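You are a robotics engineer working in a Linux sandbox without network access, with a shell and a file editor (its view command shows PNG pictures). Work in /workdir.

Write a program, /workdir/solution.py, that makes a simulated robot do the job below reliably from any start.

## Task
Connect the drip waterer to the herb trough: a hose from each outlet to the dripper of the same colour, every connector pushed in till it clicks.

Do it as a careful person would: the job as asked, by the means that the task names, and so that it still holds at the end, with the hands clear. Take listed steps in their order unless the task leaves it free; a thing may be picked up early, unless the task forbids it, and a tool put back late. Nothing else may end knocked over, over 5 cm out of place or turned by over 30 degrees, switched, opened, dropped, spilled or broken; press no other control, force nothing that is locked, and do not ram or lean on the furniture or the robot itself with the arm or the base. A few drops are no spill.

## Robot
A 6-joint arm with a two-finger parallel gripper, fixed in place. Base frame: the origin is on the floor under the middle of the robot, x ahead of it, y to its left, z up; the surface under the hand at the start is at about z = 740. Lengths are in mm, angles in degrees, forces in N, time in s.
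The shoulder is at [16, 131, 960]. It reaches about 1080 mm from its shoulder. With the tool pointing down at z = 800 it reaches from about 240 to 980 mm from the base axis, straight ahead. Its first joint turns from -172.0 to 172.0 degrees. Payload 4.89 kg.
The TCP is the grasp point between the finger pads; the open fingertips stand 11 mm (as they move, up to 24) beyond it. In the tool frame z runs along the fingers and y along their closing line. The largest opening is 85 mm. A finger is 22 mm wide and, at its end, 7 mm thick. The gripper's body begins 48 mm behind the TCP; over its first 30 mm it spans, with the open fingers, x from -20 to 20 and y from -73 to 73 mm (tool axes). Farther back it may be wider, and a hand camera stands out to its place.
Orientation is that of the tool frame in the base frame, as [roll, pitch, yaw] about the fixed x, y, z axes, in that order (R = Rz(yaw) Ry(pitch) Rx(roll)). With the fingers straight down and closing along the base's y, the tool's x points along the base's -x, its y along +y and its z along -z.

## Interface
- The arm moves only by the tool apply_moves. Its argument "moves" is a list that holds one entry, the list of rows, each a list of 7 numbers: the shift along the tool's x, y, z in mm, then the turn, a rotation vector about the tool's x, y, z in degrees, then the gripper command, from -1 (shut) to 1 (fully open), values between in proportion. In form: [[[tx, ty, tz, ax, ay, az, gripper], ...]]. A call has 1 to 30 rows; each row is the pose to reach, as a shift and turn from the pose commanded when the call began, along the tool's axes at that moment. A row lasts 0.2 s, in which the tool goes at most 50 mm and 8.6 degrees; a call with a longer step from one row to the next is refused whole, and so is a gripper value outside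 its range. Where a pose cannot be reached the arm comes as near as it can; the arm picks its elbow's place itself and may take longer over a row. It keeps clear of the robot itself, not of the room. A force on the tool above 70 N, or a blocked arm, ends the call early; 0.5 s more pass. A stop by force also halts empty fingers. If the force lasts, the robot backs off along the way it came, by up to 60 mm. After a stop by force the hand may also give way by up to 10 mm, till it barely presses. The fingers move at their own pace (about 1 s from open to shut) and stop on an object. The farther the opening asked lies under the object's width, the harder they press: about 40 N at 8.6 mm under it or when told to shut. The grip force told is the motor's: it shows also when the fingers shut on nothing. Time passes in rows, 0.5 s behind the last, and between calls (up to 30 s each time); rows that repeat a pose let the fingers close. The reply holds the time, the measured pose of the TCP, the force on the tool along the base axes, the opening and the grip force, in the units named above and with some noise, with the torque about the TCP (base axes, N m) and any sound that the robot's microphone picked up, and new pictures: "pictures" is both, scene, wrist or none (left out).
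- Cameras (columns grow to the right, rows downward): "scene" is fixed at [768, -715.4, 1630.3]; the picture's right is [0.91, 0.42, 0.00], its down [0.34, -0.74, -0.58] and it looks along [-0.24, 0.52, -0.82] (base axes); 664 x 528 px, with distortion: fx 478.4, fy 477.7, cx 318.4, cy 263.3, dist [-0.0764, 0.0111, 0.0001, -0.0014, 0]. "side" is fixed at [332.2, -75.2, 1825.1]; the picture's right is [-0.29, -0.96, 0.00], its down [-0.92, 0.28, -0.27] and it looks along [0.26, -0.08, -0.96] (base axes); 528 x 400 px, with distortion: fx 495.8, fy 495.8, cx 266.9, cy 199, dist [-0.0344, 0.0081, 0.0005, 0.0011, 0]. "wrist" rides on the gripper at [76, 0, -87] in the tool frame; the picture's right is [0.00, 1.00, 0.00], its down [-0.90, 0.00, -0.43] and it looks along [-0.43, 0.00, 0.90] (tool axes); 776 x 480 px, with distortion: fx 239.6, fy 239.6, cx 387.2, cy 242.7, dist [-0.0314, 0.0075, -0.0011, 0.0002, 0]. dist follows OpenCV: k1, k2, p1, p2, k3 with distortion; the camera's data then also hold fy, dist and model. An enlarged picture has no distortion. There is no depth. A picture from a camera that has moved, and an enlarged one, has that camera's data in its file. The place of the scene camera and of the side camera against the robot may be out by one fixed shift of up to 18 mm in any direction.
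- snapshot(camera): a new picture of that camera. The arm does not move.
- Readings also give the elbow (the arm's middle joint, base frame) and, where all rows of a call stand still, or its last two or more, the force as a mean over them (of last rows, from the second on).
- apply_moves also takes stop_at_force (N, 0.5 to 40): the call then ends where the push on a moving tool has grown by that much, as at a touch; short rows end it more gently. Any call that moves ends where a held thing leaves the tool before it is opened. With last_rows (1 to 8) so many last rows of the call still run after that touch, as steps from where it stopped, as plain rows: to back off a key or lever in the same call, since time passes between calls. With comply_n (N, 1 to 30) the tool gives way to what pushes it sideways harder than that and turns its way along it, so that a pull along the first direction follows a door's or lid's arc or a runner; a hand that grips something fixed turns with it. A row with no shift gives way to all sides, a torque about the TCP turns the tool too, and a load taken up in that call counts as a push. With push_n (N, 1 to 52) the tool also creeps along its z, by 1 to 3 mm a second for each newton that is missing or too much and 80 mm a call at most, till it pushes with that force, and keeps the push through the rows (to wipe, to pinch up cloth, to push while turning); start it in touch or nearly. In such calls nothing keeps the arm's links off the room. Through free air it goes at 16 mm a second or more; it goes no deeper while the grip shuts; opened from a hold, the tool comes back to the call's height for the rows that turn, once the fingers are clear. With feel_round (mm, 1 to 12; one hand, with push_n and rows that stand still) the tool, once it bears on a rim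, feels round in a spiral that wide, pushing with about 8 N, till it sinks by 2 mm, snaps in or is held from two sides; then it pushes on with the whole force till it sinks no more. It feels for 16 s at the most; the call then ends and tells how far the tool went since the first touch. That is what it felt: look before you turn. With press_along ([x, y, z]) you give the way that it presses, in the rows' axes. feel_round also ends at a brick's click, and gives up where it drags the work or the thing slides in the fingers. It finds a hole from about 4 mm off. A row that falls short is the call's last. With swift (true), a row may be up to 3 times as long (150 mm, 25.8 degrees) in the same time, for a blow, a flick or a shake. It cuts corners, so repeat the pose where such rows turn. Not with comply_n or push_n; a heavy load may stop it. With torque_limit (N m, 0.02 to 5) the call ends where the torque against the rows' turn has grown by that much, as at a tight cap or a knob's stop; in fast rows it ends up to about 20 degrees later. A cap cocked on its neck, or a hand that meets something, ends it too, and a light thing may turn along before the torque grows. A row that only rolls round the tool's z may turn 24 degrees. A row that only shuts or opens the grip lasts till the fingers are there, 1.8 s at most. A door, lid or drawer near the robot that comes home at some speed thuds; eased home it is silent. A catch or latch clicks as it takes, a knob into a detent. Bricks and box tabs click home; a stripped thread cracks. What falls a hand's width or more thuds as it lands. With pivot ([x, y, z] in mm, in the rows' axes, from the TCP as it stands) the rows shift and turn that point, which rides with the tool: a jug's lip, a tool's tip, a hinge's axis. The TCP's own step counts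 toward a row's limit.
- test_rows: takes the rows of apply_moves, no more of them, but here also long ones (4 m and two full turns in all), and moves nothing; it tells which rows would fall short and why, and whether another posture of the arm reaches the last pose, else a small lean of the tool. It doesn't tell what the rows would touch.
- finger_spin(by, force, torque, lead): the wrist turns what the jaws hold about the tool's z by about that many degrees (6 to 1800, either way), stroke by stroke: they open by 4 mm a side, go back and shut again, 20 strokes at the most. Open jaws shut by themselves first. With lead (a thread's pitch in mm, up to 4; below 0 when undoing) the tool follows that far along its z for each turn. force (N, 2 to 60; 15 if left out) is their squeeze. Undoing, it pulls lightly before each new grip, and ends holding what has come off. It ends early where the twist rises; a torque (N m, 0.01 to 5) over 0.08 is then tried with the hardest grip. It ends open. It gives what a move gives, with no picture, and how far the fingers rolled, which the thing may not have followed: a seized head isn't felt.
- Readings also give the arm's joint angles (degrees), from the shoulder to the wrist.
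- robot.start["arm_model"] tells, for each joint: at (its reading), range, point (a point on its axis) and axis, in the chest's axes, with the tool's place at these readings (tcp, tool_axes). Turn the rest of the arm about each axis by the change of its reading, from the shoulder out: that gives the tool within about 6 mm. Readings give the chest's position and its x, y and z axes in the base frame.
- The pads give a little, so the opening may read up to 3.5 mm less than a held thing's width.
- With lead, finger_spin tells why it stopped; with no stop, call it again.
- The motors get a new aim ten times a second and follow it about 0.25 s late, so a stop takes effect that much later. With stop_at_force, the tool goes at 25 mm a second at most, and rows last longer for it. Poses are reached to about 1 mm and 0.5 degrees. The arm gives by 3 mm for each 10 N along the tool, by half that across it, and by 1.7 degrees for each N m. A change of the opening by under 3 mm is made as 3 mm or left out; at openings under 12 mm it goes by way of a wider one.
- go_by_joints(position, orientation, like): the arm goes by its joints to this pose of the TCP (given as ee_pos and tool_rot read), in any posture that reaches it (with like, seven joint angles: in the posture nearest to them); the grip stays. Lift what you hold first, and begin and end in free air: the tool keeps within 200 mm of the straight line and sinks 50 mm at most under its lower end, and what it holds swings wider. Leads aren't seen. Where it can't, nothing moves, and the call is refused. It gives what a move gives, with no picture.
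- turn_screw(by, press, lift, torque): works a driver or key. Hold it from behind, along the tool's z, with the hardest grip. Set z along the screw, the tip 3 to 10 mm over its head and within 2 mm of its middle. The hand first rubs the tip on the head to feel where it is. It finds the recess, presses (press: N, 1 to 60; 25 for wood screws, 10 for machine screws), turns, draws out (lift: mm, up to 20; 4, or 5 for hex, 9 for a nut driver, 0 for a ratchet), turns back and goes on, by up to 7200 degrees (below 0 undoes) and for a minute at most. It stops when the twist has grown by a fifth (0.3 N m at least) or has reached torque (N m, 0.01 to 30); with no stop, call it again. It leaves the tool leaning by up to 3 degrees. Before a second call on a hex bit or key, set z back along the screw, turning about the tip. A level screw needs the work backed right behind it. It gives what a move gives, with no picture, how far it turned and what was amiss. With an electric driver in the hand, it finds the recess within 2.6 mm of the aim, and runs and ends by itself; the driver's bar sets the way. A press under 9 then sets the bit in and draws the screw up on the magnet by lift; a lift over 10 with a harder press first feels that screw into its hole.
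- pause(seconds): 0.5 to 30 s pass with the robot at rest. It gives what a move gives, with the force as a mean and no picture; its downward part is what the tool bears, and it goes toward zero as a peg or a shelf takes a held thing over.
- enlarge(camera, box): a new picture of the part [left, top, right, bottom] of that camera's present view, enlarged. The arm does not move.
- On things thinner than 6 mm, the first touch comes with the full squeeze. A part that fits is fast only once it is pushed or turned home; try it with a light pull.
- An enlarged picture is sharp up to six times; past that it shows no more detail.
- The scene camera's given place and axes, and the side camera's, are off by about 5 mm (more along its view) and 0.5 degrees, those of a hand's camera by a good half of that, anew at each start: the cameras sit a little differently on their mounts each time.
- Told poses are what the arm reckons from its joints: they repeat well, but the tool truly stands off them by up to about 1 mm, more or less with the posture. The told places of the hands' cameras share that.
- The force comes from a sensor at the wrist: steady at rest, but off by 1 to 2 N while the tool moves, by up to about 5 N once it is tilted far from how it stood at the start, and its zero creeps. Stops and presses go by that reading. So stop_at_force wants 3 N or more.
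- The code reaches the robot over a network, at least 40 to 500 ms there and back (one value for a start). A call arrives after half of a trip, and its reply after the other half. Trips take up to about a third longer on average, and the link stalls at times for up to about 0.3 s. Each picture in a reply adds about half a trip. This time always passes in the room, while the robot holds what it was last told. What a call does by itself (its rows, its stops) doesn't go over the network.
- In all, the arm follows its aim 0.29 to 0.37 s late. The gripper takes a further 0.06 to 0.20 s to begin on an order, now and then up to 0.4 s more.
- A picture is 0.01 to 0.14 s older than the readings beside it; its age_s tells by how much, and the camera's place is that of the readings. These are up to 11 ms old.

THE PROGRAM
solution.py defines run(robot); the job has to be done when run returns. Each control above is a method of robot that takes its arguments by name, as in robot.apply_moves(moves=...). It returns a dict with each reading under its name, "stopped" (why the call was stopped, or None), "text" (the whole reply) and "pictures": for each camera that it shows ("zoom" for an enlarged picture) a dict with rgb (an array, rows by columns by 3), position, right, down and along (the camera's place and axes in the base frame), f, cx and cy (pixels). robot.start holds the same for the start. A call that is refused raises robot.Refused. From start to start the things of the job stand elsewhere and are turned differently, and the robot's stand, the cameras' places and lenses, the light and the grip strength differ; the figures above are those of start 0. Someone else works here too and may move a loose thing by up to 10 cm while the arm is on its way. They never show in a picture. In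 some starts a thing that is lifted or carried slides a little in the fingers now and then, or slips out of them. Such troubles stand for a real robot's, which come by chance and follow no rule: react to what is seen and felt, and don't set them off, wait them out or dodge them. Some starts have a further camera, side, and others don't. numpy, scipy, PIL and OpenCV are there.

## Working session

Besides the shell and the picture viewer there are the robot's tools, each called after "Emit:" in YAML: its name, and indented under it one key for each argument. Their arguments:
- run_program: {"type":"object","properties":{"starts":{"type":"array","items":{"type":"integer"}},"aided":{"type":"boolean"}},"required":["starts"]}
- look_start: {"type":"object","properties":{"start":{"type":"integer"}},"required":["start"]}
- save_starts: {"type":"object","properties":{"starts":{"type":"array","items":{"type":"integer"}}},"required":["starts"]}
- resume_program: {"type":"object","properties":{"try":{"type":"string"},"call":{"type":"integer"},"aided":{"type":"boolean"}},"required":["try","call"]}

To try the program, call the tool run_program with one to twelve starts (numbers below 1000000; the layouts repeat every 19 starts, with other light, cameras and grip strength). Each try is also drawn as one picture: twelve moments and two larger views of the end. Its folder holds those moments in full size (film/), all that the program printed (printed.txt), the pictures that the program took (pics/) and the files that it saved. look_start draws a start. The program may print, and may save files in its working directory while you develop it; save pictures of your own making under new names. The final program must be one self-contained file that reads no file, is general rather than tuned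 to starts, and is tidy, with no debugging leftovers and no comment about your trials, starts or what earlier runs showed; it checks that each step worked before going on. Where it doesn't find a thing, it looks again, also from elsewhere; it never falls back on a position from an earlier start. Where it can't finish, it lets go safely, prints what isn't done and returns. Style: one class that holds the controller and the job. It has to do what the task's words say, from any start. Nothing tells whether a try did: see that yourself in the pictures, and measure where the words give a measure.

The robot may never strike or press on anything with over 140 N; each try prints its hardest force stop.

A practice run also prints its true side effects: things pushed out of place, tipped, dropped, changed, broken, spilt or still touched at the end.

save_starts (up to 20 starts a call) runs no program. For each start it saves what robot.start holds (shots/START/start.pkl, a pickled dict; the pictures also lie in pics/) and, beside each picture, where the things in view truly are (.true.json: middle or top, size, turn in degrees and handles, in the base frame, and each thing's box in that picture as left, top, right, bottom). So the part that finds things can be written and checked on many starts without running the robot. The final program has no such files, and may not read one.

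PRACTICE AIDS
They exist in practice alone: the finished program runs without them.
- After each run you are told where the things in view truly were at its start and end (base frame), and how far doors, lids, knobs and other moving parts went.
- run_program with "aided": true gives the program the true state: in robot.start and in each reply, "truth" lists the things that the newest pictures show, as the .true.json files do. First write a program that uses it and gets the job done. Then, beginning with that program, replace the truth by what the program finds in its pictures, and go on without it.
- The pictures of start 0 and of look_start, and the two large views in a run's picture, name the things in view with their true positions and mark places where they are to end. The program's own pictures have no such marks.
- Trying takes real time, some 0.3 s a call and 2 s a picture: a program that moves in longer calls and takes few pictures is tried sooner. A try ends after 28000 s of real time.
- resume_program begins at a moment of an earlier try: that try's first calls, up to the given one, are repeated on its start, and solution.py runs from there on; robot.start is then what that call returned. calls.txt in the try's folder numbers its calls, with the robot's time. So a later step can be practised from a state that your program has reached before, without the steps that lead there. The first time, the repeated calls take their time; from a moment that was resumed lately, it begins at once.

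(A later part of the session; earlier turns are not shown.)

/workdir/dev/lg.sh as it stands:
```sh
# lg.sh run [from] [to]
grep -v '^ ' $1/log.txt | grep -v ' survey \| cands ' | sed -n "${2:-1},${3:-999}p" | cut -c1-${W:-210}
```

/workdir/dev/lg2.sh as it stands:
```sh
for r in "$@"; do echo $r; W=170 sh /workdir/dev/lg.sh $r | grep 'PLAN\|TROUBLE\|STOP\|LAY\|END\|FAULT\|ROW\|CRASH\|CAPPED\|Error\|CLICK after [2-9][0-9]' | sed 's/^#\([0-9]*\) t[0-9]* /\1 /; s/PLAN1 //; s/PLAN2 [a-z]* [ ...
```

Emit:
run_program:
  starts: [58,61,63,67,69,71,72,73,75,76]
  aided: true

```text
start 58: the program ran to its end; ended at 1637 s after 850 calls; force stops 0; side effects: none; picture: runs/015_start58/film.png
truly, at the start (base frame, mm): drip hose middle [758.0, -204.0, 754.0]; hose connector middle [691.0, -104.0, 757.0], turned -136.0 degrees; hose connector middle [662.0, -132.0, 757.0], turned -136.0 degrees; drip hose middle [700.0, -259.0, 754.0]; hose connector middle [633.0, -159.0, 757.0], turned -136.0 degrees; hose connector middle [605.0, -187.0, 757.0], turned -136.0 degrees; drip hose middle [642.0, -314.0, 754.0]; hose connector middle [576.0, -214.0, 757.0], turned -136.0 degrees; hose connector middle [547.0, -242.0, 757.0], turned -136.0 degrees; drip hose middle [306.0, -634.0, 754.0]; hose connector middle [239.0, -535.0, 757.0], turned -136.0 degrees; hose connector middle [210.0, -562.0, 757.0], turned -136.0 degrees; drip hose middle [240.0, -696.0, 754.0]; hose connector middle [173.0, -597.0, 757.0], turned -136.0 degrees; hose connector middle [144.0, -624.0, 757.0], turned -136.0 degrees
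truly, at the end (base frame, mm): drip hose middle [514.0, -428.0, 951.0]; hose connector middle [580.0, -473.0, 847.0], turned 161.0 degrees; hose connector middle [476.0, -351.0, 845.0], turned -137.0 degrees; drip hose middle [523.0, -427.0, 947.0]; hose connector middle [419.0, -406.0, 845.0], turned -91.0 degrees; hose connector middle [630.0, -425.0, 847.0], turned -150.0 degrees; drip hose middle [454.0, -482.0, 952.0]; hose connector middle [479.0, -569.0, 847.0], turned 160.0 degrees; hose connector middle [448.0, -379.0, 845.0], turned 152.0 degrees; drip hose middle [415.0, -525.0, 952.0]; hose connector middle [428.0, -617.0, 847.0], turned -138.0 degrees; hose connector middle [390.0, -434.0, 845.0], turned 160.0 degrees; drip hose middle [478.0, -443.0, 913.0]; hose connector middle [361.0, -460.0, 845.0], turned -132.0 degrees; hose connector middle [529.0, -522.0, 847.0], turned -155.0 degrees
Yellow hose: a socket is covered or no longer where it was seen; looking again.
Blue hose: a connector was lost or stopped on its way; looking again.
The red hose has clicked in at both ends.
The yellow hose has clicked in at both ends.
The green hose has clicked in at both ends.
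The blue hose has clicked in at both ends.
The purple hose has clicked in at both ends.

start 61: the program ran to its end; ended at 1986 s after 1039 calls; force stops 0; side effects: none; picture: runs/015_start61/film.png
truly, at the start (base frame, mm): drip hose middle [496.0, 540.0, 754.0]; hose connector middle [395.0, 475.0, 757.0], turned -48.0 degrees; hose connector middle [421.0, 446.0, 757.0], turned -48.0 degrees; drip hose middle [549.0, 480.0, 754.0]; hose connector middle [448.0, 416.0, 757.0], turned -48.0 degrees; hose connector middle [475.0, 386.0, 757.0], turned -48.0 degrees; drip hose middle [603.0, 421.0, 754.0]; hose connector middle [502.0, 357.0, 757.0], turned -48.0 degrees; hose connector middle [529.0, 327.0, 757.0], turned -48.0 degrees; drip hose middle [914.0, 76.0, 754.0]; hose connector middle [813.0, 11.0, 757.0], turned -48.0 degrees; hose connector middle [840.0, -18.0, 757.0], turned -48.0 degrees; drip hose middle [975.0, 9.0, 754.0]; hose connector middle [874.0, -55.0, 757.0], turned -48.0 degrees; hose connector middle [900.0, -85.0, 757.0], turned -48.0 degrees
truly, at the end (base frame, mm): drip hose middle [700.0, 306.0, 957.0]; hose connector middle [760.0, 355.0, 847.0], turned -117.0 degrees; hose connector middle [635.0, 254.0, 845.0], turned -62.0 degrees; drip hose middle [721.0, 303.0, 946.0]; hose connector middle [688.0, 195.0, 845.0], turned -1.0 degrees; hose connector middle [714.0, 406.0, 847.0], turned -60.0 degrees; drip hose middle [750.0, 268.0, 936.0]; hose connector middle [854.0, 251.0, 847.0], turned -110.0 degrees; hose connector middle [662.0, 225.0, 845.0], turned -164.0 degrees; drip hose middle [812.0, 182.0, 950.0]; hose connector middle [901.0, 199.0, 847.0], turned -48.0 degrees;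 hose connector middle [716.0, 166.0, 845.0], turned -56.0 degrees; drip hose middle [730.0, 253.0, 915.0]; hose connector middle [742.0, 136.0, 845.0], turned -56.0 degrees; hose connector middle [808.0, 303.0, 847.0], turned -62.0 degrees; drip waterer middle [689.0, 195.0, 792.0], turned -48.0 degrees
Yellow hose: a socket is covered or no longer where it was seen; looking again.
Purple hose: a connector was lost or stopped on its way; looking again.
Purple hose: a loose end had to be laid in a better place; looking again.
The red hose has clicked in at both ends.
The yellow hose has clicked in at both ends.
The green hose has clicked in at both ends.
The blue hose has clicked in at both ends.
The purple hose has clicked in at both ends.

start 63: the program ran to its end; ended at 4719 s after 2714 calls; force stops 0; side effects: dw hose4 o on the floor; dw hose4 d on the floor; picture: runs/015_start63/film.png
truly, at the start (base frame, mm): drip hose middle [611.0, 348.0, 754.0]; hose connector middle [492.0, 362.0, 757.0], turned -87.0 degrees; hose connector middle [494.0, 322.0, 757.0], turned -88.0 degrees; drip hose middle [614.0, 268.0, 754.0]; hose connector middle [495.0, 282.0, 757.0], turned -87.0 degrees; hose connector middle [497.0, 242.0, 757.0], turned -88.0 degrees; drip hose middle [618.0, 188.0, 754.0]; hose connector middle [499.0, 203.0, 757.0], turned -87.0 degrees; hose connector middle [501.0, 163.0, 757.0], turned -88.0 degrees; drip hose middle [638.0, -277.0, 754.0]; hose connector middle [519.0, -262.0, 757.0], turned -87.0 degrees; hose connector middle [521.0, -302.0, 757.0], turned -88.0 degrees; drip hose middle [642.0, -367.0, 754.0]; hose connector middle [523.0, -352.0, 757.0], turned -87.0 degrees; hose connector middle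 [525.0, -392.0, 757.0], turned -88.0 degrees; drip waterer middle [539.0, -41.0, 792.0], turned -88.0 degrees
truly, at the end (base frame, mm): drip hose middle [630.0, 79.0, 907.0]; hose connector middle [697.0, 36.0, 847.0], turned -125.0 degrees; hose connector middle [593.0, 54.0, 845.0], turned -78.0 degrees; drip hose middle [610.0, 14.0, 900.0]; hose connector middle [626.0, -101.0, 846.0], turned -70.0 degrees; hose connector middle [628.0, -18.0, 839.0], turned 2.0 degrees; drip hose middle [642.0, -60.0, 952.0]; hose connector middle [703.0, -103.0, 847.0], turned -152.0 degrees; hose connector middle [602.0, 16.0, 845.0], turned -110.0 degrees; drip hose middle [681.0, -106.0, 949.0]; hose connector middle [706.0, -173.0, 847.0], turned -93.0 degrees; hose connector middle [618.0, -63.0, 845.0], turned -106.0 degrees; drip hose middle [362.0, 212.0, 4.0]; hose connector middle [241.0, 313.0, 9.0], turned 28.0 degrees; hose connector middle [336.0, 213.0, 9.0], turned 126.0 degrees; herb trough middle [724.0, -33.0, 822.0], turned -88.0 degrees
Blue hose: a socket is covered or no longer where it was seen; looking again.
Purple hose: a connector was lost or stopped on its way; looking again.
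Purple hose: a connector was lost or stopped on its way; looking again.
Purple hose: a loose end had to be laid in a better place; looking again.
Purple hose: the fingers met something beside a hose; looking again.
Green hose: no loose hose was found; looking again.
Green hose: no loose hose was found; looking again.
Green hose: no loose hose was found; looking again.
Green hose: no loose hose was found; looking again.
Purple hose: a loose end had to be laid in a better place; looking again.
Purple hose: a loose end had to be laid in a better place; looking again.
Purple hose: no loose end lies where it can be taken; looking again.

start 67: the program ran to its end; ended at 2575 s after 1371 calls; force stops 0; side effects: none; picture: runs/015_start67/film.png
truly, at the start (base frame, mm): drip hose middle [608.0, 222.0, 754.0]; hose connector middle [490.0, 239.0, 757.0], turned -89.0 degrees; hose connector middle [491.0, 199.0, 757.0], turned -89.0 degrees; drip hose middle [610.0, 142.0, 754.0]; hose connector middle [492.0, 159.0, 757.0], turned -89.0 degrees; hose connector middle [492.0, 119.0, 757.0], turned -89.0 degrees; drip hose middle [612.0, 62.0, 754.0]; hose connector middle [493.0, 79.0, 757.0], turned -89.0 degrees; hose connector middle [494.0, 39.0, 757.0], turned -89.0 degrees; drip hose middle [622.0, -403.0, 754.0]; hose connector middle [504.0, -386.0, 757.0], turned -89.0 degrees; hose connector middle [505.0, -426.0, 757.0], turned -89.0 degrees; drip hose middle [624.0, -493.0, 754.0]; hose connector middle [506.0, -476.0, 757.0], turned -89.0 degrees; hose connector middle [507.0, -516.0, 757.0], turned -89.0 degrees; drip waterer middle [528.0, -165.0, 792.0], turned -89.0 degrees
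truly, at the end (base frame, mm): drip hose middle [609.0, -70.0, 953.0]; hose connector middle [687.0, -91.0, 847.0], turned -141.0 degrees; hose connector middle [527.0, -85.0, 845.0], turned -94.0 degrees; drip hose middle [624.0, -102.0, 921.0]; hose connector middle [528.0, -164.0, 845.0], turned -62.0 degrees; hose connector middle [686.0, -21.0, 847.0], turned -90.0 degrees; drip hose middle [610.0, -162.0, 910.0]; hose connector middle [691.0, -232.0, 847.0], turned -153.0 degrees; hose connector middle [528.0, -126.0, 845.0], turned -180.0 degrees; drip hose middle [611.0, -251.0, 920.0]; hose connector middle [691.0, -301.0, 847.0], turned -88.0 degrees; hose connector middle [529.0, -206.0, 845.0], turned -99.0 degrees; drip hose middle [600.0, -165.0, 909.0]; hose connector middle [530.0, -246.0, 845.0], turned -89.0 degrees; hose connector middle [689.0, -161.0, 847.0], turned -32.0 degrees
Purple hose: a socket is covered or no longer where it was seen; looking again.
Purple hose: the fingers missed a connector; looking again.
Purple hose: the fingers missed a connector; looking again.
Purple hose: a loose end had to be laid in a better place; looking again.
Green hose: a connector was lost or stopped on its way; looking again.
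Purple hose: a connector did not click in; looking again.
Purple hose: a connector has turned too far in the fingers; looking again.
The purple hose has clicked in at both ends.
The blue hose has clicked in at both ends.
The green hose has clicked in at both ends.
The yellow hose has clicked in at both ends.
The red hose has clicked in at both ends.

start 69: the program ran to its end; ended at 2560 s after 1313 calls; force stops 0; side effects: none; picture: runs/015_start69/film.png
truly, at the start (base frame, mm): drip hose middle [645.0, 482.0, 754.0]; hose connector middle [527.0, 500.0, 757.0], turned -89.0 degrees; hose connector middle [527.0, 460.0, 757.0], turned -89.0 degrees; drip hose middle [647.0, 402.0, 754.0]; hose connector middle [528.0, 420.0, 757.0], turned -89.0 degrees; hose connector middle [529.0, 380.0, 757.0], turned -89.0 degrees; drip hose middle [648.0, 322.0, 754.0]; hose connector middle [530.0, 340.0, 757.0], turned -89.0 degrees; hose connector middle [531.0, 300.0, 757.0], turned -89.0 degrees; drip hose middle [658.0, -142.0, 754.0]; hose connector middle [539.0, -125.0, 757.0], turned -89.0 degrees; hose connector middle [540.0, -165.0, 757.0], turned -89.0 degrees; drip hose middle [659.0, -232.0, 754.0]; hose connector middle [541.0, -215.0, 757.0], turned -89.0 degrees; hose connector middle [542.0, -255.0, 757.0], turned -89.0 degrees
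truly, at the end (base frame, mm): drip hose middle [646.0, 175.0, 957.0]; hose connector middle [723.0, 169.0, 847.0], turned -156.0 degrees; hose connector middle [565.0, 189.0, 845.0], turned -92.0 degrees; drip hose middle [663.0, 151.0, 941.0]; hose connector middle [567.0, 110.0, 845.0], turned -59.0 degrees; hose connector middle [722.0, 238.0, 847.0], turned -89.0 degrees; drip hose middle [624.0, 37.0, 899.0]; hose connector middle [727.0, 29.0, 847.0], turned -148.0 degrees; hose connector middle [567.0, 148.0, 845.0], turned -116.0 degrees; drip hose middle [639.0, -6.0, 912.0]; hose connector middle [728.0, -41.0, 847.0], turned -90.0 degrees; hose connector middle [569.0, 69.0, 845.0], turned -108.0 degrees; drip hose middle [605.0, -71.0, 855.0]; hose connector middle [570.0, 28.0, 845.0], turned -84.0 degrees; hose connector middle [607.0, -17.0, 765.0], turned 119.0 degrees; drip waterer middle [567.0, 109.0, 792.0], turned -88.0 degrees
Purple hose: a connector did not click in; looking again.
Purple hose: a connector was lost or stopped on its way; looking again.
Purple hose: a connector slipped out of the fingers; looking again.
Purple hose: a connector is no longer where it was seen; looking again.
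Purple hose: a loose end had to be laid in a better place; looking again.
Purple hose: a connector was lost or stopped on its way; looking again.
Purple hose: a connector was lost or stopped on its way; looking again.
Purple hose: a loose end had to be laid in a better place; looking again.
The red hose has clicked in at both ends.
The yellow hose has clicked in at both ends.
The green hose has clicked in at both ends.
The blue hose has clicked in at both ends.
Not done: the purple dripper has no hose.

start 71: the program ran to its end; ended at 2252 s after 1108 calls; force stops 0; side effects: none; picture: runs/015_start71/film.png
truly, at the start (base frame, mm): drip hose middle [367.0, 609.0, 754.0]; hose connector middle [270.0, 539.0, 757.0], turned -45.0 degrees; hose connector middle [298.0, 511.0, 757.0], turned -45.0 degrees; drip hose middle [424.0, 553.0, 754.0]; hose connector middle [327.0, 483.0, 757.0], turned -45.0 degrees; hose connector middle [355.0, 455.0, 757.0], turned -45.0 degrees; drip hose middle [481.0, 497.0, 754.0]; hose connector middle [384.0, 427.0, 757.0], turned -45.0 degrees; hose connector middle [412.0, 399.0, 757.0], turned -45.0 degrees; drip hose middle [812.0, 171.0, 754.0]; hose connector middle [715.0, 100.0, 757.0], turned -45.0 degrees; hose connector middle [743.0, 72.0, 757.0], turned -45.0 degrees; drip hose middle [876.0, 107.0, 754.0]; hose connector middle [779.0, 37.0, 757.0], turned -45.0 degrees; hose connector middle [807.0, 9.0, 757.0], turned -45.0 degrees; drip waterer middle [579.0, 276.0, 792.0], turned -45.0 degrees
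truly, at the end (base frame, mm): drip hose middle [585.0, 390.0, 955.0]; hose connector middle [642.0, 440.0, 847.0], turned -89.0 degrees; hose connector middle [523.0, 332.0, 845.0], turned -47.0 degrees; drip hose middle [582.0, 385.0, 946.0]; hose connector middle [580.0, 276.0, 845.0], turned -29.0 degrees; hose connector middle [592.0, 488.0, 847.0], turned -44.0 degrees; drip hose middle [648.0, 270.0, 891.0]; hose connector middle [741.0, 341.0, 847.0], turned -109.0 degrees; hose connector middle [551.0, 304.0, 845.0], turned -55.0 degrees; drip hose middle [683.0, 318.0, 870.0]; hose connector middle [791.0, 293.0, 847.0], turned -48.0 degrees; hose connector middle [607.0, 246.0, 845.0], turned -67.0 degrees; drip hose middle [669.0, 327.0, 870.0]; hose connector middle [637.0, 219.0, 845.0], turned -59.0 degrees; hose connector middle [692.0, 391.0, 847.0], turned 3.0 degrees; drip waterer middle [580.0, 276.0, 792.0], turned -45.0 degrees
Yellow hose: a socket is covered or no longer where it was seen; looking again.
Purple hose: a connector was lost or stopped on its way; looking again.
Purple hose: a connector is not to be seen where it was; looking again.
Purple hose: a loose end had to be laid in a better place; looking again.
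Purple hose: a loose end had to be laid in a better place; looking again.
The purple hose has clicked in at both ends.
The blue hose has clicked in at both ends, but was not seen all along.
The green hose has clicked in at both ends.
The yellow hose has clicked in at both ends.
The red hose has clicked in at both ends.

start 72: the program ran to its end; ended at 1902 s after 993 calls; force stops 0; side effects: none; picture: runs/015_start72/film.png
truly, at the start (base frame, mm): drip hose middle [715.0, 184.0, 754.0]; hose connector middle [598.0, 211.0, 757.0], turned -93.0 degrees; hose connector middle [596.0, 171.0, 757.0], turned -93.0 degrees; drip hose middle [710.0, 104.0, 754.0]; hose connector middle [594.0, 131.0, 757.0], turned -93.0 degrees; hose connector middle [591.0, 91.0, 757.0], turned -93.0 degrees; drip hose middle [706.0, 25.0, 754.0]; hose connector middle [589.0, 51.0, 757.0], turned -93.0 degrees; hose connector middle [587.0, 12.0, 757.0], turned -93.0 degrees; drip hose middle [679.0, -440.0, 754.0]; hose connector middle [562.0, -413.0, 757.0], turned -93.0 degrees; hose connector middle [560.0, -453.0, 757.0], turned -93.0 degrees; drip hose middle [674.0, -529.0, 754.0]; hose connector middle [557.0, -503.0, 757.0], turned -93.0 degrees; hose connector middle [554.0, -543.0, 757.0], turned -93.0 degrees; drip waterer middle [604.0, -195.0, 792.0], turned -93.0 degrees
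truly, at the end (base frame, mm): drip hose middle [693.0, -127.0, 956.0]; hose connector middle [769.0, -134.0, 847.0], turned -156.0 degrees; hose connector middle [609.0, -115.0, 845.0], turned -106.0 degrees; drip hose middle [710.0, -153.0, 937.0]; hose connector middle [604.0, -195.0, 845.0], turned -44.0 degrees; hose connector middle [773.0, -64.0, 847.0], turned -105.0 degrees; drip hose middle [676.0, -196.0, 941.0]; hose connector middle [760.0, -273.0, 847.0], turned -154.0 degrees; hose connector middle [607.0, -155.0, 845.0], turned 151.0 degrees; drip hose middle [690.0, -258.0, 928.0]; hose connector middle [756.0, -343.0, 847.0], turned -104.0 degrees; hose connector middle [603.0, -235.0, 845.0], turned -119.0 degrees; drip hose middle [718.0, -206.0, 911.0]; hose connector middle [601.0, -275.0, 845.0], turned -101.0 degrees; hose connector middle [765.0, -204.0, 847.0], turned -150.0 degrees; drip waterer middle [605.0, -195.0, 792.0], turned -93.0 degrees
Yellow hose: a connector was lost or stopped on its way; looking again.
Purple hose: a socket is covered or no longer where it was seen; looking again.
Purple hose: the fingers missed a connector; looking again.
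Purple hose: the fingers missed a connector; looking again.
The purple hose has clicked in at both ends, but was not seen all along.
The blue hose has clicked in at both ends.
The green hose has clicked in at both ends.
The yellow hose has clicked in at both ends.
The red hose has clicked in at both ends.

start 73: the program ran to its end; ended at 1600 s after 840 calls; force stops 0; side effects: none; picture: runs/015_start73/film.png
truly, at the start (base frame, mm): drip hose middle [821.0, -119.0, 754.0]; hose connector middle [746.0, -26.0, 757.0], turned -131.0 degrees; hose connector middle [720.0, -55.0, 757.0], turned -132.0 degrees; drip hose middle [768.0, -179.0, 754.0]; hose connector middle [693.0, -85.0, 757.0], turned -131.0 degrees; hose connector middle [667.0, -115.0, 757.0], turned -132.0 degrees; drip hose middle [715.0, -239.0, 754.0]; hose connector middle [640.0, -145.0, 757.0], turned -131.0 degrees; hose connector middle [614.0, -175.0, 757.0], turned -132.0 degrees; drip hose middle [407.0, -587.0, 754.0]; hose connector middle [332.0, -493.0, 757.0], turned -131.0 degrees; hose connector middle [305.0, -523.0, 757.0], turned -132.0 degrees; drip hose middle [347.0, -654.0, 754.0]; hose connector middle [272.0, -561.0, 757.0], turned -131.0 degrees; hose connector middle [246.0, -591.0, 757.0], turned -132.0 degrees
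truly, at the end (base frame, mm): drip hose middle [611.0, -347.0, 957.0]; hose connector middle [667.0, -402.0, 847.0], turned 153.0 degrees; hose connector middle [553.0, -289.0, 844.0], turned -137.0 degrees; drip hose middle [605.0, -373.0, 942.0]; hose connector middle [500.0, -348.0, 845.0], turned -133.0 degrees; hose connector middle [713.0, -350.0, 847.0], turned -135.0 degrees; drip hose middle [531.0, -427.0, 946.0]; hose connector middle [574.0, -507.0, 847.0], turned 164.0 degrees; hose connector middle [527.0, -319.0, 845.0], turned -171.0 degrees; drip hose middle [505.0, -470.0, 952.0]; hose connector middle [528.0, -559.0, 847.0], turned -137.0 degrees; hose connector middle [474.0, -379.0, 845.0], turned 175.0 degrees; drip hose middle [561.0, -379.0, 913.0]; hose connector middle [447.0, -408.0, 845.0], turned -116.0 degrees; hose connector middle [620.0, -455.0, 847.0], turned -133.0 degrees
Blue hose: a connector was lost or stopped on its way; looking again.
Blue hose: a loose end had to be laid in a better place; looking again.
The red hose has clicked in at both ends.
The yellow hose has clicked in at both ends.
The green hose has clicked in at both ends.
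The blue hose has clicked in at both ends.
The purple hose has clicked in at both ends.

start 75: the program ran to its end; ended at 1840 s after 913 calls; force stops 0; side effects: none; picture: runs/015_start75/film.png
truly, at the start (base frame, mm): drip hose middle [619.0, 498.0, 754.0]; hose connector middle [500.0, 512.0, 757.0], turned -87.0 degrees; hose connector middle [502.0, 472.0, 757.0], turned -87.0 degrees; drip hose middle [623.0, 418.0, 754.0]; hose connector middle [504.0, 432.0, 757.0], turned -87.0 degrees; hose connector middle [506.0, 392.0, 757.0], turned -87.0 degrees; drip hose middle [627.0, 338.0, 754.0]; hose connector middle [508.0, 352.0, 757.0], turned -87.0 degrees; hose connector middle [510.0, 313.0, 757.0], turned -87.0 degrees; drip hose middle [649.0, -126.0, 754.0]; hose connector middle [530.0, -112.0, 757.0], turned -87.0 degrees; hose connector middle [532.0, -152.0, 757.0], turned -87.0 degrees; drip hose middle [654.0, -216.0, 754.0]; hose connector middle [535.0, -202.0, 757.0], turned -87.0 degrees; hose connector middle [537.0, -242.0, 757.0], turned -87.0 degrees; drip waterer middle [549.0, 109.0, 792.0], turned -87.0 degrees
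truly, at the end (base frame, mm): drip hose middle [629.0, 178.0, 957.0]; hose connector middle [707.0, 187.0, 847.0], turned 179.0 degrees; hose connector middle [546.0, 189.0, 845.0], turned -91.0 degrees; drip hose middle [645.0, 164.0, 942.0]; hose connector middle [550.0, 109.0, 845.0], turned -86.0 degrees; hose connector middle [704.0, 257.0, 847.0], turned -90.0 degrees; drip hose middle [629.0, 76.0, 947.0]; hose connector middle [714.0, 47.0, 847.0], turned -152.0 degrees; hose connector middle [549.0, 149.0, 845.0], turned -134.0 degrees; drip hose middle [637.0, 20.0, 950.0]; hose connector middle [717.0, -22.0, 847.0], turned -92.0 degrees; hose connector middle [553.0, 69.0, 845.0], turned -106.0 degrees; drip hose middle [615.0, 128.0, 913.0]; hose connector middle [554.0, 30.0, 845.0], turned -85.0 degrees; hose connector middle [710.0, 117.0, 847.0], turned -95.0 degrees
Blue hose: a socket is covered or no longer where it was seen; looking again.
Red hose: a connector was lost or stopped on its way; looking again.
Red hose: a loose end had to be laid in a better place; looking again.
The purple hose has clicked in at both ends.
The blue hose has clicked in at both ends.
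The green hose has clicked in at both ends.
The yellow hose has clicked in at both ends.
The red hose has clicked in at both ends.

start 76: the program ran to its end; ended at 3136 s after 1718 calls; force stops 0; side effects: none; picture: runs/015_start76/film.png
truly, at the start (base frame, mm): drip hose middle [630.0, 144.0, 754.0]; hose connector middle [511.0, 161.0, 757.0], turned -88.0 degrees; hose connector middle [513.0, 121.0, 757.0], turned -88.0 degrees; drip hose middle [632.0, 64.0, 754.0]; hose connector middle [514.0, 81.0, 757.0], turned -88.0 degrees; hose connector middle [515.0, 41.0, 757.0], turned -88.0 degrees; drip hose middle [634.0, -16.0, 754.0]; hose connector middle [516.0, 1.0, 757.0], turned -88.0 degrees; hose connector middle [517.0, -39.0, 757.0], turned -88.0 degrees; drip hose middle [647.0, -481.0, 754.0]; hose connector middle [528.0, -464.0, 757.0], turned -88.0 degrees; hose connector middle [530.0, -504.0, 757.0], turned -88.0 degrees; drip hose middle [650.0, -571.0, 754.0]; hose connector middle [531.0, -554.0, 757.0], turned -88.0 degrees; hose connector middle [532.0, -594.0, 757.0], turned -88.0 degrees; drip waterer middle [552.0, -243.0, 792.0], turned -88.0 degrees
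truly, at the end (base frame, mm): drip hose middle [631.0, -147.0, 953.0]; hose connector middle [711.0, -168.0, 847.0], turned -144.0 degrees; hose connector middle [551.0, -164.0, 845.0], turned -92.0 degrees; drip hose middle [647.0, -194.0, 919.0]; hose connector middle [552.0, -243.0, 845.0], turned -54.0 degrees; hose connector middle [709.0, -99.0, 847.0], turned -90.0 degrees; drip hose middle [615.0, -233.0, 920.0]; hose connector middle [554.0, -324.0, 845.0], turned -89.0 degrees; hose connector middle [713.0, -239.0, 847.0], turned -69.0 degrees; drip hose middle [620.0, -294.0, 939.0]; hose connector middle [714.0, -309.0, 847.0], turned -155.0 degrees; hose connector middle [552.0, -205.0, 845.0], turned -139.0 degrees; drip hose middle [633.0, -346.0, 948.0]; hose connector middle [716.0, -378.0, 847.0], turned -94.0 degrees; hose connector middle [554.0, -284.0, 845.0], turned -108.0 degrees; drip waterer middle [553.0, -244.0, 792.0], turned -89.0 degrees
Yellow hose: a connector is not to be seen where it was; looking again.
Yellow hose: a connector was lost or stopped on its way; looking again.
Purple hose: a loose end had to be laid in a better place; looking again.
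Purple hose: the fingers met something beside a hose; looking again.
Purple hose: the fingers met something beside a hose; looking again.
Purple hose: the fingers met something beside a hose; looking again.
Purple hose: the fingers met something beside a hose; looking again.
Purple hose: a loose end had to be laid in a better place; looking again.
The purple hose has clicked in at both ends.
The blue hose has clicked in at both ends.
The green hose has clicked in at both ends.
The yellow hose has clicked in at both ends.
The red hose has clicked in at both ends.
```

```bash
cd /workdir; C=2600 sh dev/lg2.sh runs/015_start63 runs/015_start69 runs/015_start67 runs/015_start76 runs/015_start72 runs/015_start71
```

```text
runs/015_start63
0 FAULTS drop 7 move 3 2|78 yellow D [-28 245] l35 g -180 h -62 d40 c68|137 > [107 -134 774] l35 g -43 h -47 c8|192 blue D [-28 -220] l35 g -180 h -2 d0 c32|254 FAULT row 0 [-32 -52]|254 > [182 -207 774] l35 g 49 h -47 c11|272 TROUBLE a socket is covered or no longer where it was seen|280 STOP in follow<go<recover [173 -216 792] [-0.6 -0.1 1.6] |312 ROW MOVED 0 [[0, -79, 835], [0, -39, 835], [0, 1, 835], [1, 41, 835], [1, 81, 835]]|363 > [178 -208 773] l35 g 57 h -2 c16|420 purple O [-28 -310] l35 g 180 h -2 d0 c37|482 > [21 -150 773] l35 g 35 h -17 c44|494 FAULT drop at [86 -67 1099] 0.84|497 TROUBLE a connector was lost or stopped on its way|503 STOP in follow<go<recover [15 -155 798] [0. -0.8 1.1] |559 > [13 -108 833] l50 g 73 h -32 c49|574 STOP in follow<carry<carry [27 -79 1085] [0.4 -1.3 -6. ] |574 TROUBLE a connector was lost or stopped on its way|579 STOP in follow<carry<carry [15 -120 1144] [0. -0.7 0.3] |584 STOP in follow<go<recover [16 -120 859] [-2. 0.1 1.2] |614 ROW MOVED 0 [[39, -167, 835], [42, -127, 835], [45, -88, 835],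 [48, -48, 835], [51, -8, 835]]|640 purple O [-28 326] l35 g 180 h -2 d0 c142|737 STOP in follow<go<lay_aside [124 -137 1020] [0.7 0.3 -0.7] |738 STOP in follow<go<lay_aside [124 -137 938] [0.6 -0.1 0.4] |742 LAY [98 -138 796] -> [107 72 773] True [124 -137 903]|742 TROUBLE a loose end had to be laid in a better place|745 STOP in follow<go<let_go [172 -159 1009] [0.2 -0.1 0.3] ow 5 (row 5: joint 3 at its end (1 is at the shoul|796 > [94 -140 836] l40 g -20 h -17 c66|805 STOP in follow<go<pinch [79 -134 863] [-1. 0.7 4.2] |805 TROUBLE the fingers met something beside a hose|836 red O [-28 366] l35 g 180 h -2 d0 c86|897 > [83 58 773] l35 g -27 h -32 c7|1311 TROUBLE no loose hose was found|1692 TROUBLE no loose hose was found|2070 TROUBLE no loose hose was found|2453 TROUBLE no loose hose was found|2513 STOP in follow<go<lay_aside [86 -144 939] [1.9 -0.5 -0.6] |2514 STOP in follow<go<lay_aside [86 -144 933] [2. 0. 1.6] |2518 LAY [89 -135 834] -> [32 76 773] True [86 -143 906]|2518 TROUBLE a loose end had to be laid in a better place|2544 ROW MOVED 0 [[74, -171, 835], [70, -131, 835], [67, -91, 835], [63, -51, 835], [59, -11, 835]]|2611 LAY [126 -108 788] -> [102 78 772] True [119 -54 919]|2611 TROUBLE a loose end had to be laid in a better place|2637 ROW MOVED 0 [[84, -64, 835], [77, -25, 835], [70, 15, 835], [64, 54, 835], [57, 94, 835]]|2688 TROUBLE no loose end lies where it can be taken|2714 CAPPED|2714 END 7 3 cpu 458
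runs/015_start69
0 FAULTS drop 7 move 4 1|78 yellow D [-28 245] l35 g 180 h -61 d40 c64|138 > [107 -135 774] l35 g -50 h -46 c8|193 blue D [-29 -220] l35 g -180 h -1 d0 c27|255 > [174 -207 773] l35 g 48 h -16 c14|312 FAULT row 1 [-20 -53]|312 purple O [-29 -310] l35 g -180 h -1 d0 c31|373 > [20 -150 774] l60 g 23 h 44 c59|411 TROUBLE a connector did not click in|417 STOP in follow<go<recover [5 -157 789] [3.9 -1.6 3. ] |449 ROW MOVED 1 [[159, 69, 837], [161, -71, 837], [159, 139, 837], [161, -141, 837], [160, -1, 837]]|499 > [24 -131 763] l35 g 83 h 29 c49|510 FAULT drop at [17 -141 867] 0.21|513 TROUBLE a connector was lost or stopped on its way|517 STOP in follow<go<let_go [7 -174 971] [1.8 1.8 -0.6] |519 STOP in follow<go<let_go [-7 -227 944] [1.4 1.2 0.1] |521 STOP in follow<go<let_go [24 -248 920] [0.7 1.6 -0.7] |575 > [-2 -128] l30 g 97 h 29 c70|599 TROUBLE a connector slipped out of the fingers|629 ROW MOVED 0 [[3, 94, 835], [3, 54, 835], [3, 14, 835], [3, -26, 835], [3, -66, 835]]|680 > [22 -84 867] l30 g -170 h 29 c37|687 TROUBLE a connector is no longer where it was seen|717 red O [-28 365] l40 g 180 h -1 d0 c37|778 > [30 163 774] l35 g -22 h -46 c10|836 green D [-28 285] l45 g 180 h -1 d0 c80|872 STOP in follow<go<let_go [90 141 978] [4.8 -1. -2. ] |901 > [192 201 773] l35 g -72 h -1 c20|1055 LAY [172 -57 828] -> [55 -252 767] True [165 13 940]|1055 TROUBLE a loose end had to be laid in a better place|1131 > [46 -116] l30 g 89 h 29 c100|1142 STOP in follow<carry<carry [45 -134 820] [1.5 0.2 3. ] |1142 TROUBLE a connector was lost or stopped on its way|1143 STOP in follow<carry<carry [45 -134 822] [2.6 0. 2.5] |1144 STOP in follow<go<recover [45 -134 776] [2.2 -0.2 3.8] |1200 > [44 -124 760] l30 g 93 h 29 c117|1212 STOP in follow<carry<carry [44 -133 826] [2.3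 0.3 2.5] |1212 TROUBLE a connector was lost or stopped on its way|1213 STOP in follow<carry<carry [44 -133 829] [2.2 0.4 2.4] |1214 STOP in follow<go<recover [45 -132 780] [2. -0.3 2.9] |1287 LAY [44 -122 760] -> [55 -252] True [41 -184 789]|1287 TROUBLE a loose end had to be laid in a better place|1313 END 9 4 cpu 365
runs/015_start67
0 FAULTS drop 9 move 5 1|78 yellow D [-29 246] l35 g -180 h -61 d40 c66|138 > [118 -139 774] l35 g 15 h -61 c11|196 blue D [-29 -219] l35 g -180 h -1 d0 c27|259 > [176 -205 774] l35 g 50 h -1 c14|314 purple O [-29 -309] l40 g -180 h -1 d0 c34|375 FAULT row 1 [-4 73]|375 > [23 -151 773] l35 g 30 h -1 c44|392 TROUBLE a socket is covered or no longer where it was seen|398 STOP in follow<go<recover [18 -156 793] [0. -1. -1.3] |428 ROW MOVED 1 [[159, -1, 838], [158, -140, 838], [161, 139, 838], [159, -71, 838], [160, 69, 838]]|479 > [50 -156] l35 g 104 h -46 c79|488 TROUBLE the fingers missed a connector|545 > [52 -139] l35 g 111 h -46 c98|553 TROUBLE the fingers missed a connector|624 LAY [55 -125 760] -> [-25 -164 760] True [97 -183 810]|624 TROUBLE a loose end had to be laid in a better place|649 red O [-29 366] l35 g 180 h -1 d0 c36|710 > [25 152 774] l35 g -32 h -46 c12|768 green D [-29 286] l30 g 180 h -1 d0 c46|783 FAULT drop at [-44 286 1038] 0.66|786 TROUBLE a connector was lost or stopped on its way|840 green D [32 315] l35 g -157 h -1 d0 c40|903 > [190 202 773] l35 g -72 h 14 c20|987 > [9 -148] l35 g 86 h -1 c85|1104 TROUBLE a connector did not click in|1114 STOP in follow<go<recover [9 -168 776] [-0.1 -1. 0.9] |1171 > [34 -150 764] l60 g 58 h 44 c104|1226 TROUBLE a connector has turned too far in the fingers|1238 STOP in follow<go<recover [25 -164 781] [0.9 1.9 1.4] |1295 > [27 -147 760] l35 g 75 h 29 c108|1371 END 10 5 cpu 344
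runs/015_start76
0 FAULTS drop 0 move 0 2|78 FAULT spares [-59 -29]|78 yellow D [-88 217] l35 g 180 h -61 d40 c63|85 TROUBLE a connector is not to be seen where it was|165 yellow D [-29 244] l35 g 180 h -61 d40 c65|177 FAULT drop at [81 -5 1064] 0.90|180 TROUBLE a connector was lost or stopped on its way|309 yellow D [-28 -220] l35 g 179 h -61 d40 c61|368 > [89 -147 774] l35 g -25 h -46 c6|423 blue D [-28 -310] l50 g 180 h -1 d0 c43|485 > [182 -210 774] l35 g 47 h -16 c13|560 LAY [103 -63 760] -> [50 -165 760] True [91 -168 779]|560 TROUBLE a loose end had to be laid in a better place|687 purple O [94 -151] l50 g 95 h -1 d0 c38|695 STOP in follow<go<pinch [96 -176 793] [-1. 1. 1.1] |695 TROUBLE the fingers met something beside a hose|828 purple O [94 -151] l45 g 95 h -1 d0 c57|836 STOP in follow<go<pinch [95 -177 789] [-0.3 1.5 0.9] |836 TROUBLE the fingers met something beside a hose|967 purple O [94 -151] l65 g 94 h -16 d0 c73|975 STOP in follow<go<pinch [95 -168 796] [-0.4 0.7 1.9] |975 TROUBLE the fingers met something beside a hose|1108 red O [-29 365] l35 g 180 h -1 d0 c36|1177 > [26 151 774] l35 g -33 h -46 c11|1234 green D [-29 285] l45 g 180 h -1 d0 c50|1298 > [194 201 773] l35 g -68 h 14 c20|1358 purple O [94 -151] l40 g 95 h -1 d0 c86|1365 STOP in follow<go<pinch [96 -175 784] [-0.3 1.6 0.3] |1365 TROUBLE the fingers met something beside a hose|1512 LAY [94 -151] -> [51 -165 759] True [97 -218 779]|1512 TROUBLE a loose end had to be laid in a better place|1588 purple O [50 -167 760] l40 g 101 h -1 d0 c44|1595 STOP in follow<go<pinch [53 -185 781] [0.5 1.8 1.8] |1652 > [34 -140 774] l35 g 34 h 14 c90|1685 STOP in follow<go<let_go [108 -12 955] [0.8 1.7 -2.2] |1688 STOP in follow<go<let_go [50 -26 937] [2. 2. -2.] |1718 END 10 5 cpu 477
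runs/015_start72
0 FAULTS drop 1 move 5 1|78 yellow D [-28 245] l35 g -180 h -57 d40 c63|138 > [110 -137 774] l35 g -36 h -57 c8|149 FAULT drop at [104 -134 854] 0.28|152 TROUBLE a connector was lost or stopped on its way|207 > [125 -114 773] l30 g 28 h -72 c25|266 blue D [-29 -220] l45 g 180 h -12 d0 c33|330 > [171 -209 774] l35 g 40 h -12 c16|386 FAULT row 1 [50 -38]|386 purple O [-29 -310] l50 g -180 h -12 d0 c40|447 > [14 -154 774] l35 g 11 h -42 c54|463 TROUBLE a socket is covered or no longer where it was seen|469 STOP in follow<go<recover [6 -157 793] [0.6 0.5 0.8] |499 ROW MOVED 1 [[161, 1, 838], [159, -139, 838], [163, 141, 838], [160, -69, 838], [162, 71, 838]]|549 > [5 -164 760] l40 g 106 h -57 c89|558 TROUBLE the fingers missed a connector|613 > [19 -149 761] l35 g 101 h -57 c102|621 STOP in follow<go<pinch [22 -171 778] [-0.3 0.9 -2.6] |622 TROUBLE the fingers missed a connector|677 > [26 -139 763] l40 g 92 h -57 c106|717 CLICK after 20 calls|748 red O [-28 365] l35 g 180 h -12 d0 c32|809 > [36 145 774] l35 g -48 h -57 c12|868 green D [-28 285] l35 g 180 h -12 d0 c37|932 > [202 195 774] l35 g -93 h 3 c27|993 END 10 4 cpu 257
runs/015_start71
0 FAULTS drop 6 move 1 2|78 yellow D [-28 245] l35 g -180 h -60 d40 c63|138 FAULT row 0 [20 15]|138 > [108 -137 774] l35 g 6 h -60 c9|154 TROUBLE a socket is covered or no longer where it was seen|161 STOP in follow<go<recover [99 -138 793] [1.2 -0.2 1.2] |191 ROW MOVED 0 [[-1, -79, 836], [-1, -39, 836], [0, 1, 836], [1, 41, 836], [1, 81, 836]]|243 > [107 -136 774] l35 g -44 h -30 c11|300 blue D [-28 -220] l40 g -180 h 0 d0 c39|361 > [179 -207 774] l35 g 46 h -15 c14|420 purple O [-28 -310] l60 g 180 h -15 d0 c47|433 FAULT drop at [-25 -311 887] 0.32|436 TROUBLE a connector was lost or stopped on its way|543 purple O [-15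 -341] l50 g -164 h -15 d0 c52|606 > [17 -154 774] l30 g 149 h -60 c54|613 TROUBLE a connector is not to be seen where it was|616 STOP in follow<go<let_go [79 -190 866] [-1.8 -0.7 -0.5] ow 11 (row 11: joint 3 at its end (1 is at the sho|683 LAY [-21 -124 763] -> [-25 -265 772] True [1 -156 828]|683 TROUBLE a loose end had to be laid in a better place|751 LAY [-26 -120 767] -> [-25 -165 767] True [11 -164 815]|751 TROUBLE a loose end had to be laid in a better place|776 red O [-28 365] l35 g 180 h 0 d0 c35|837 > [28 149 774] l35 g -33 h -45 c11|895 green D [-28 285] l30 g -180 h 0 d0 c45|957 > [190 201 774] l35 g -63 h 0 c21|1039 > [-30 -166 767] l40 g 127 h 15 c76|1077 CLICK after 21 calls|1108 END 10 4 cpu 344
```

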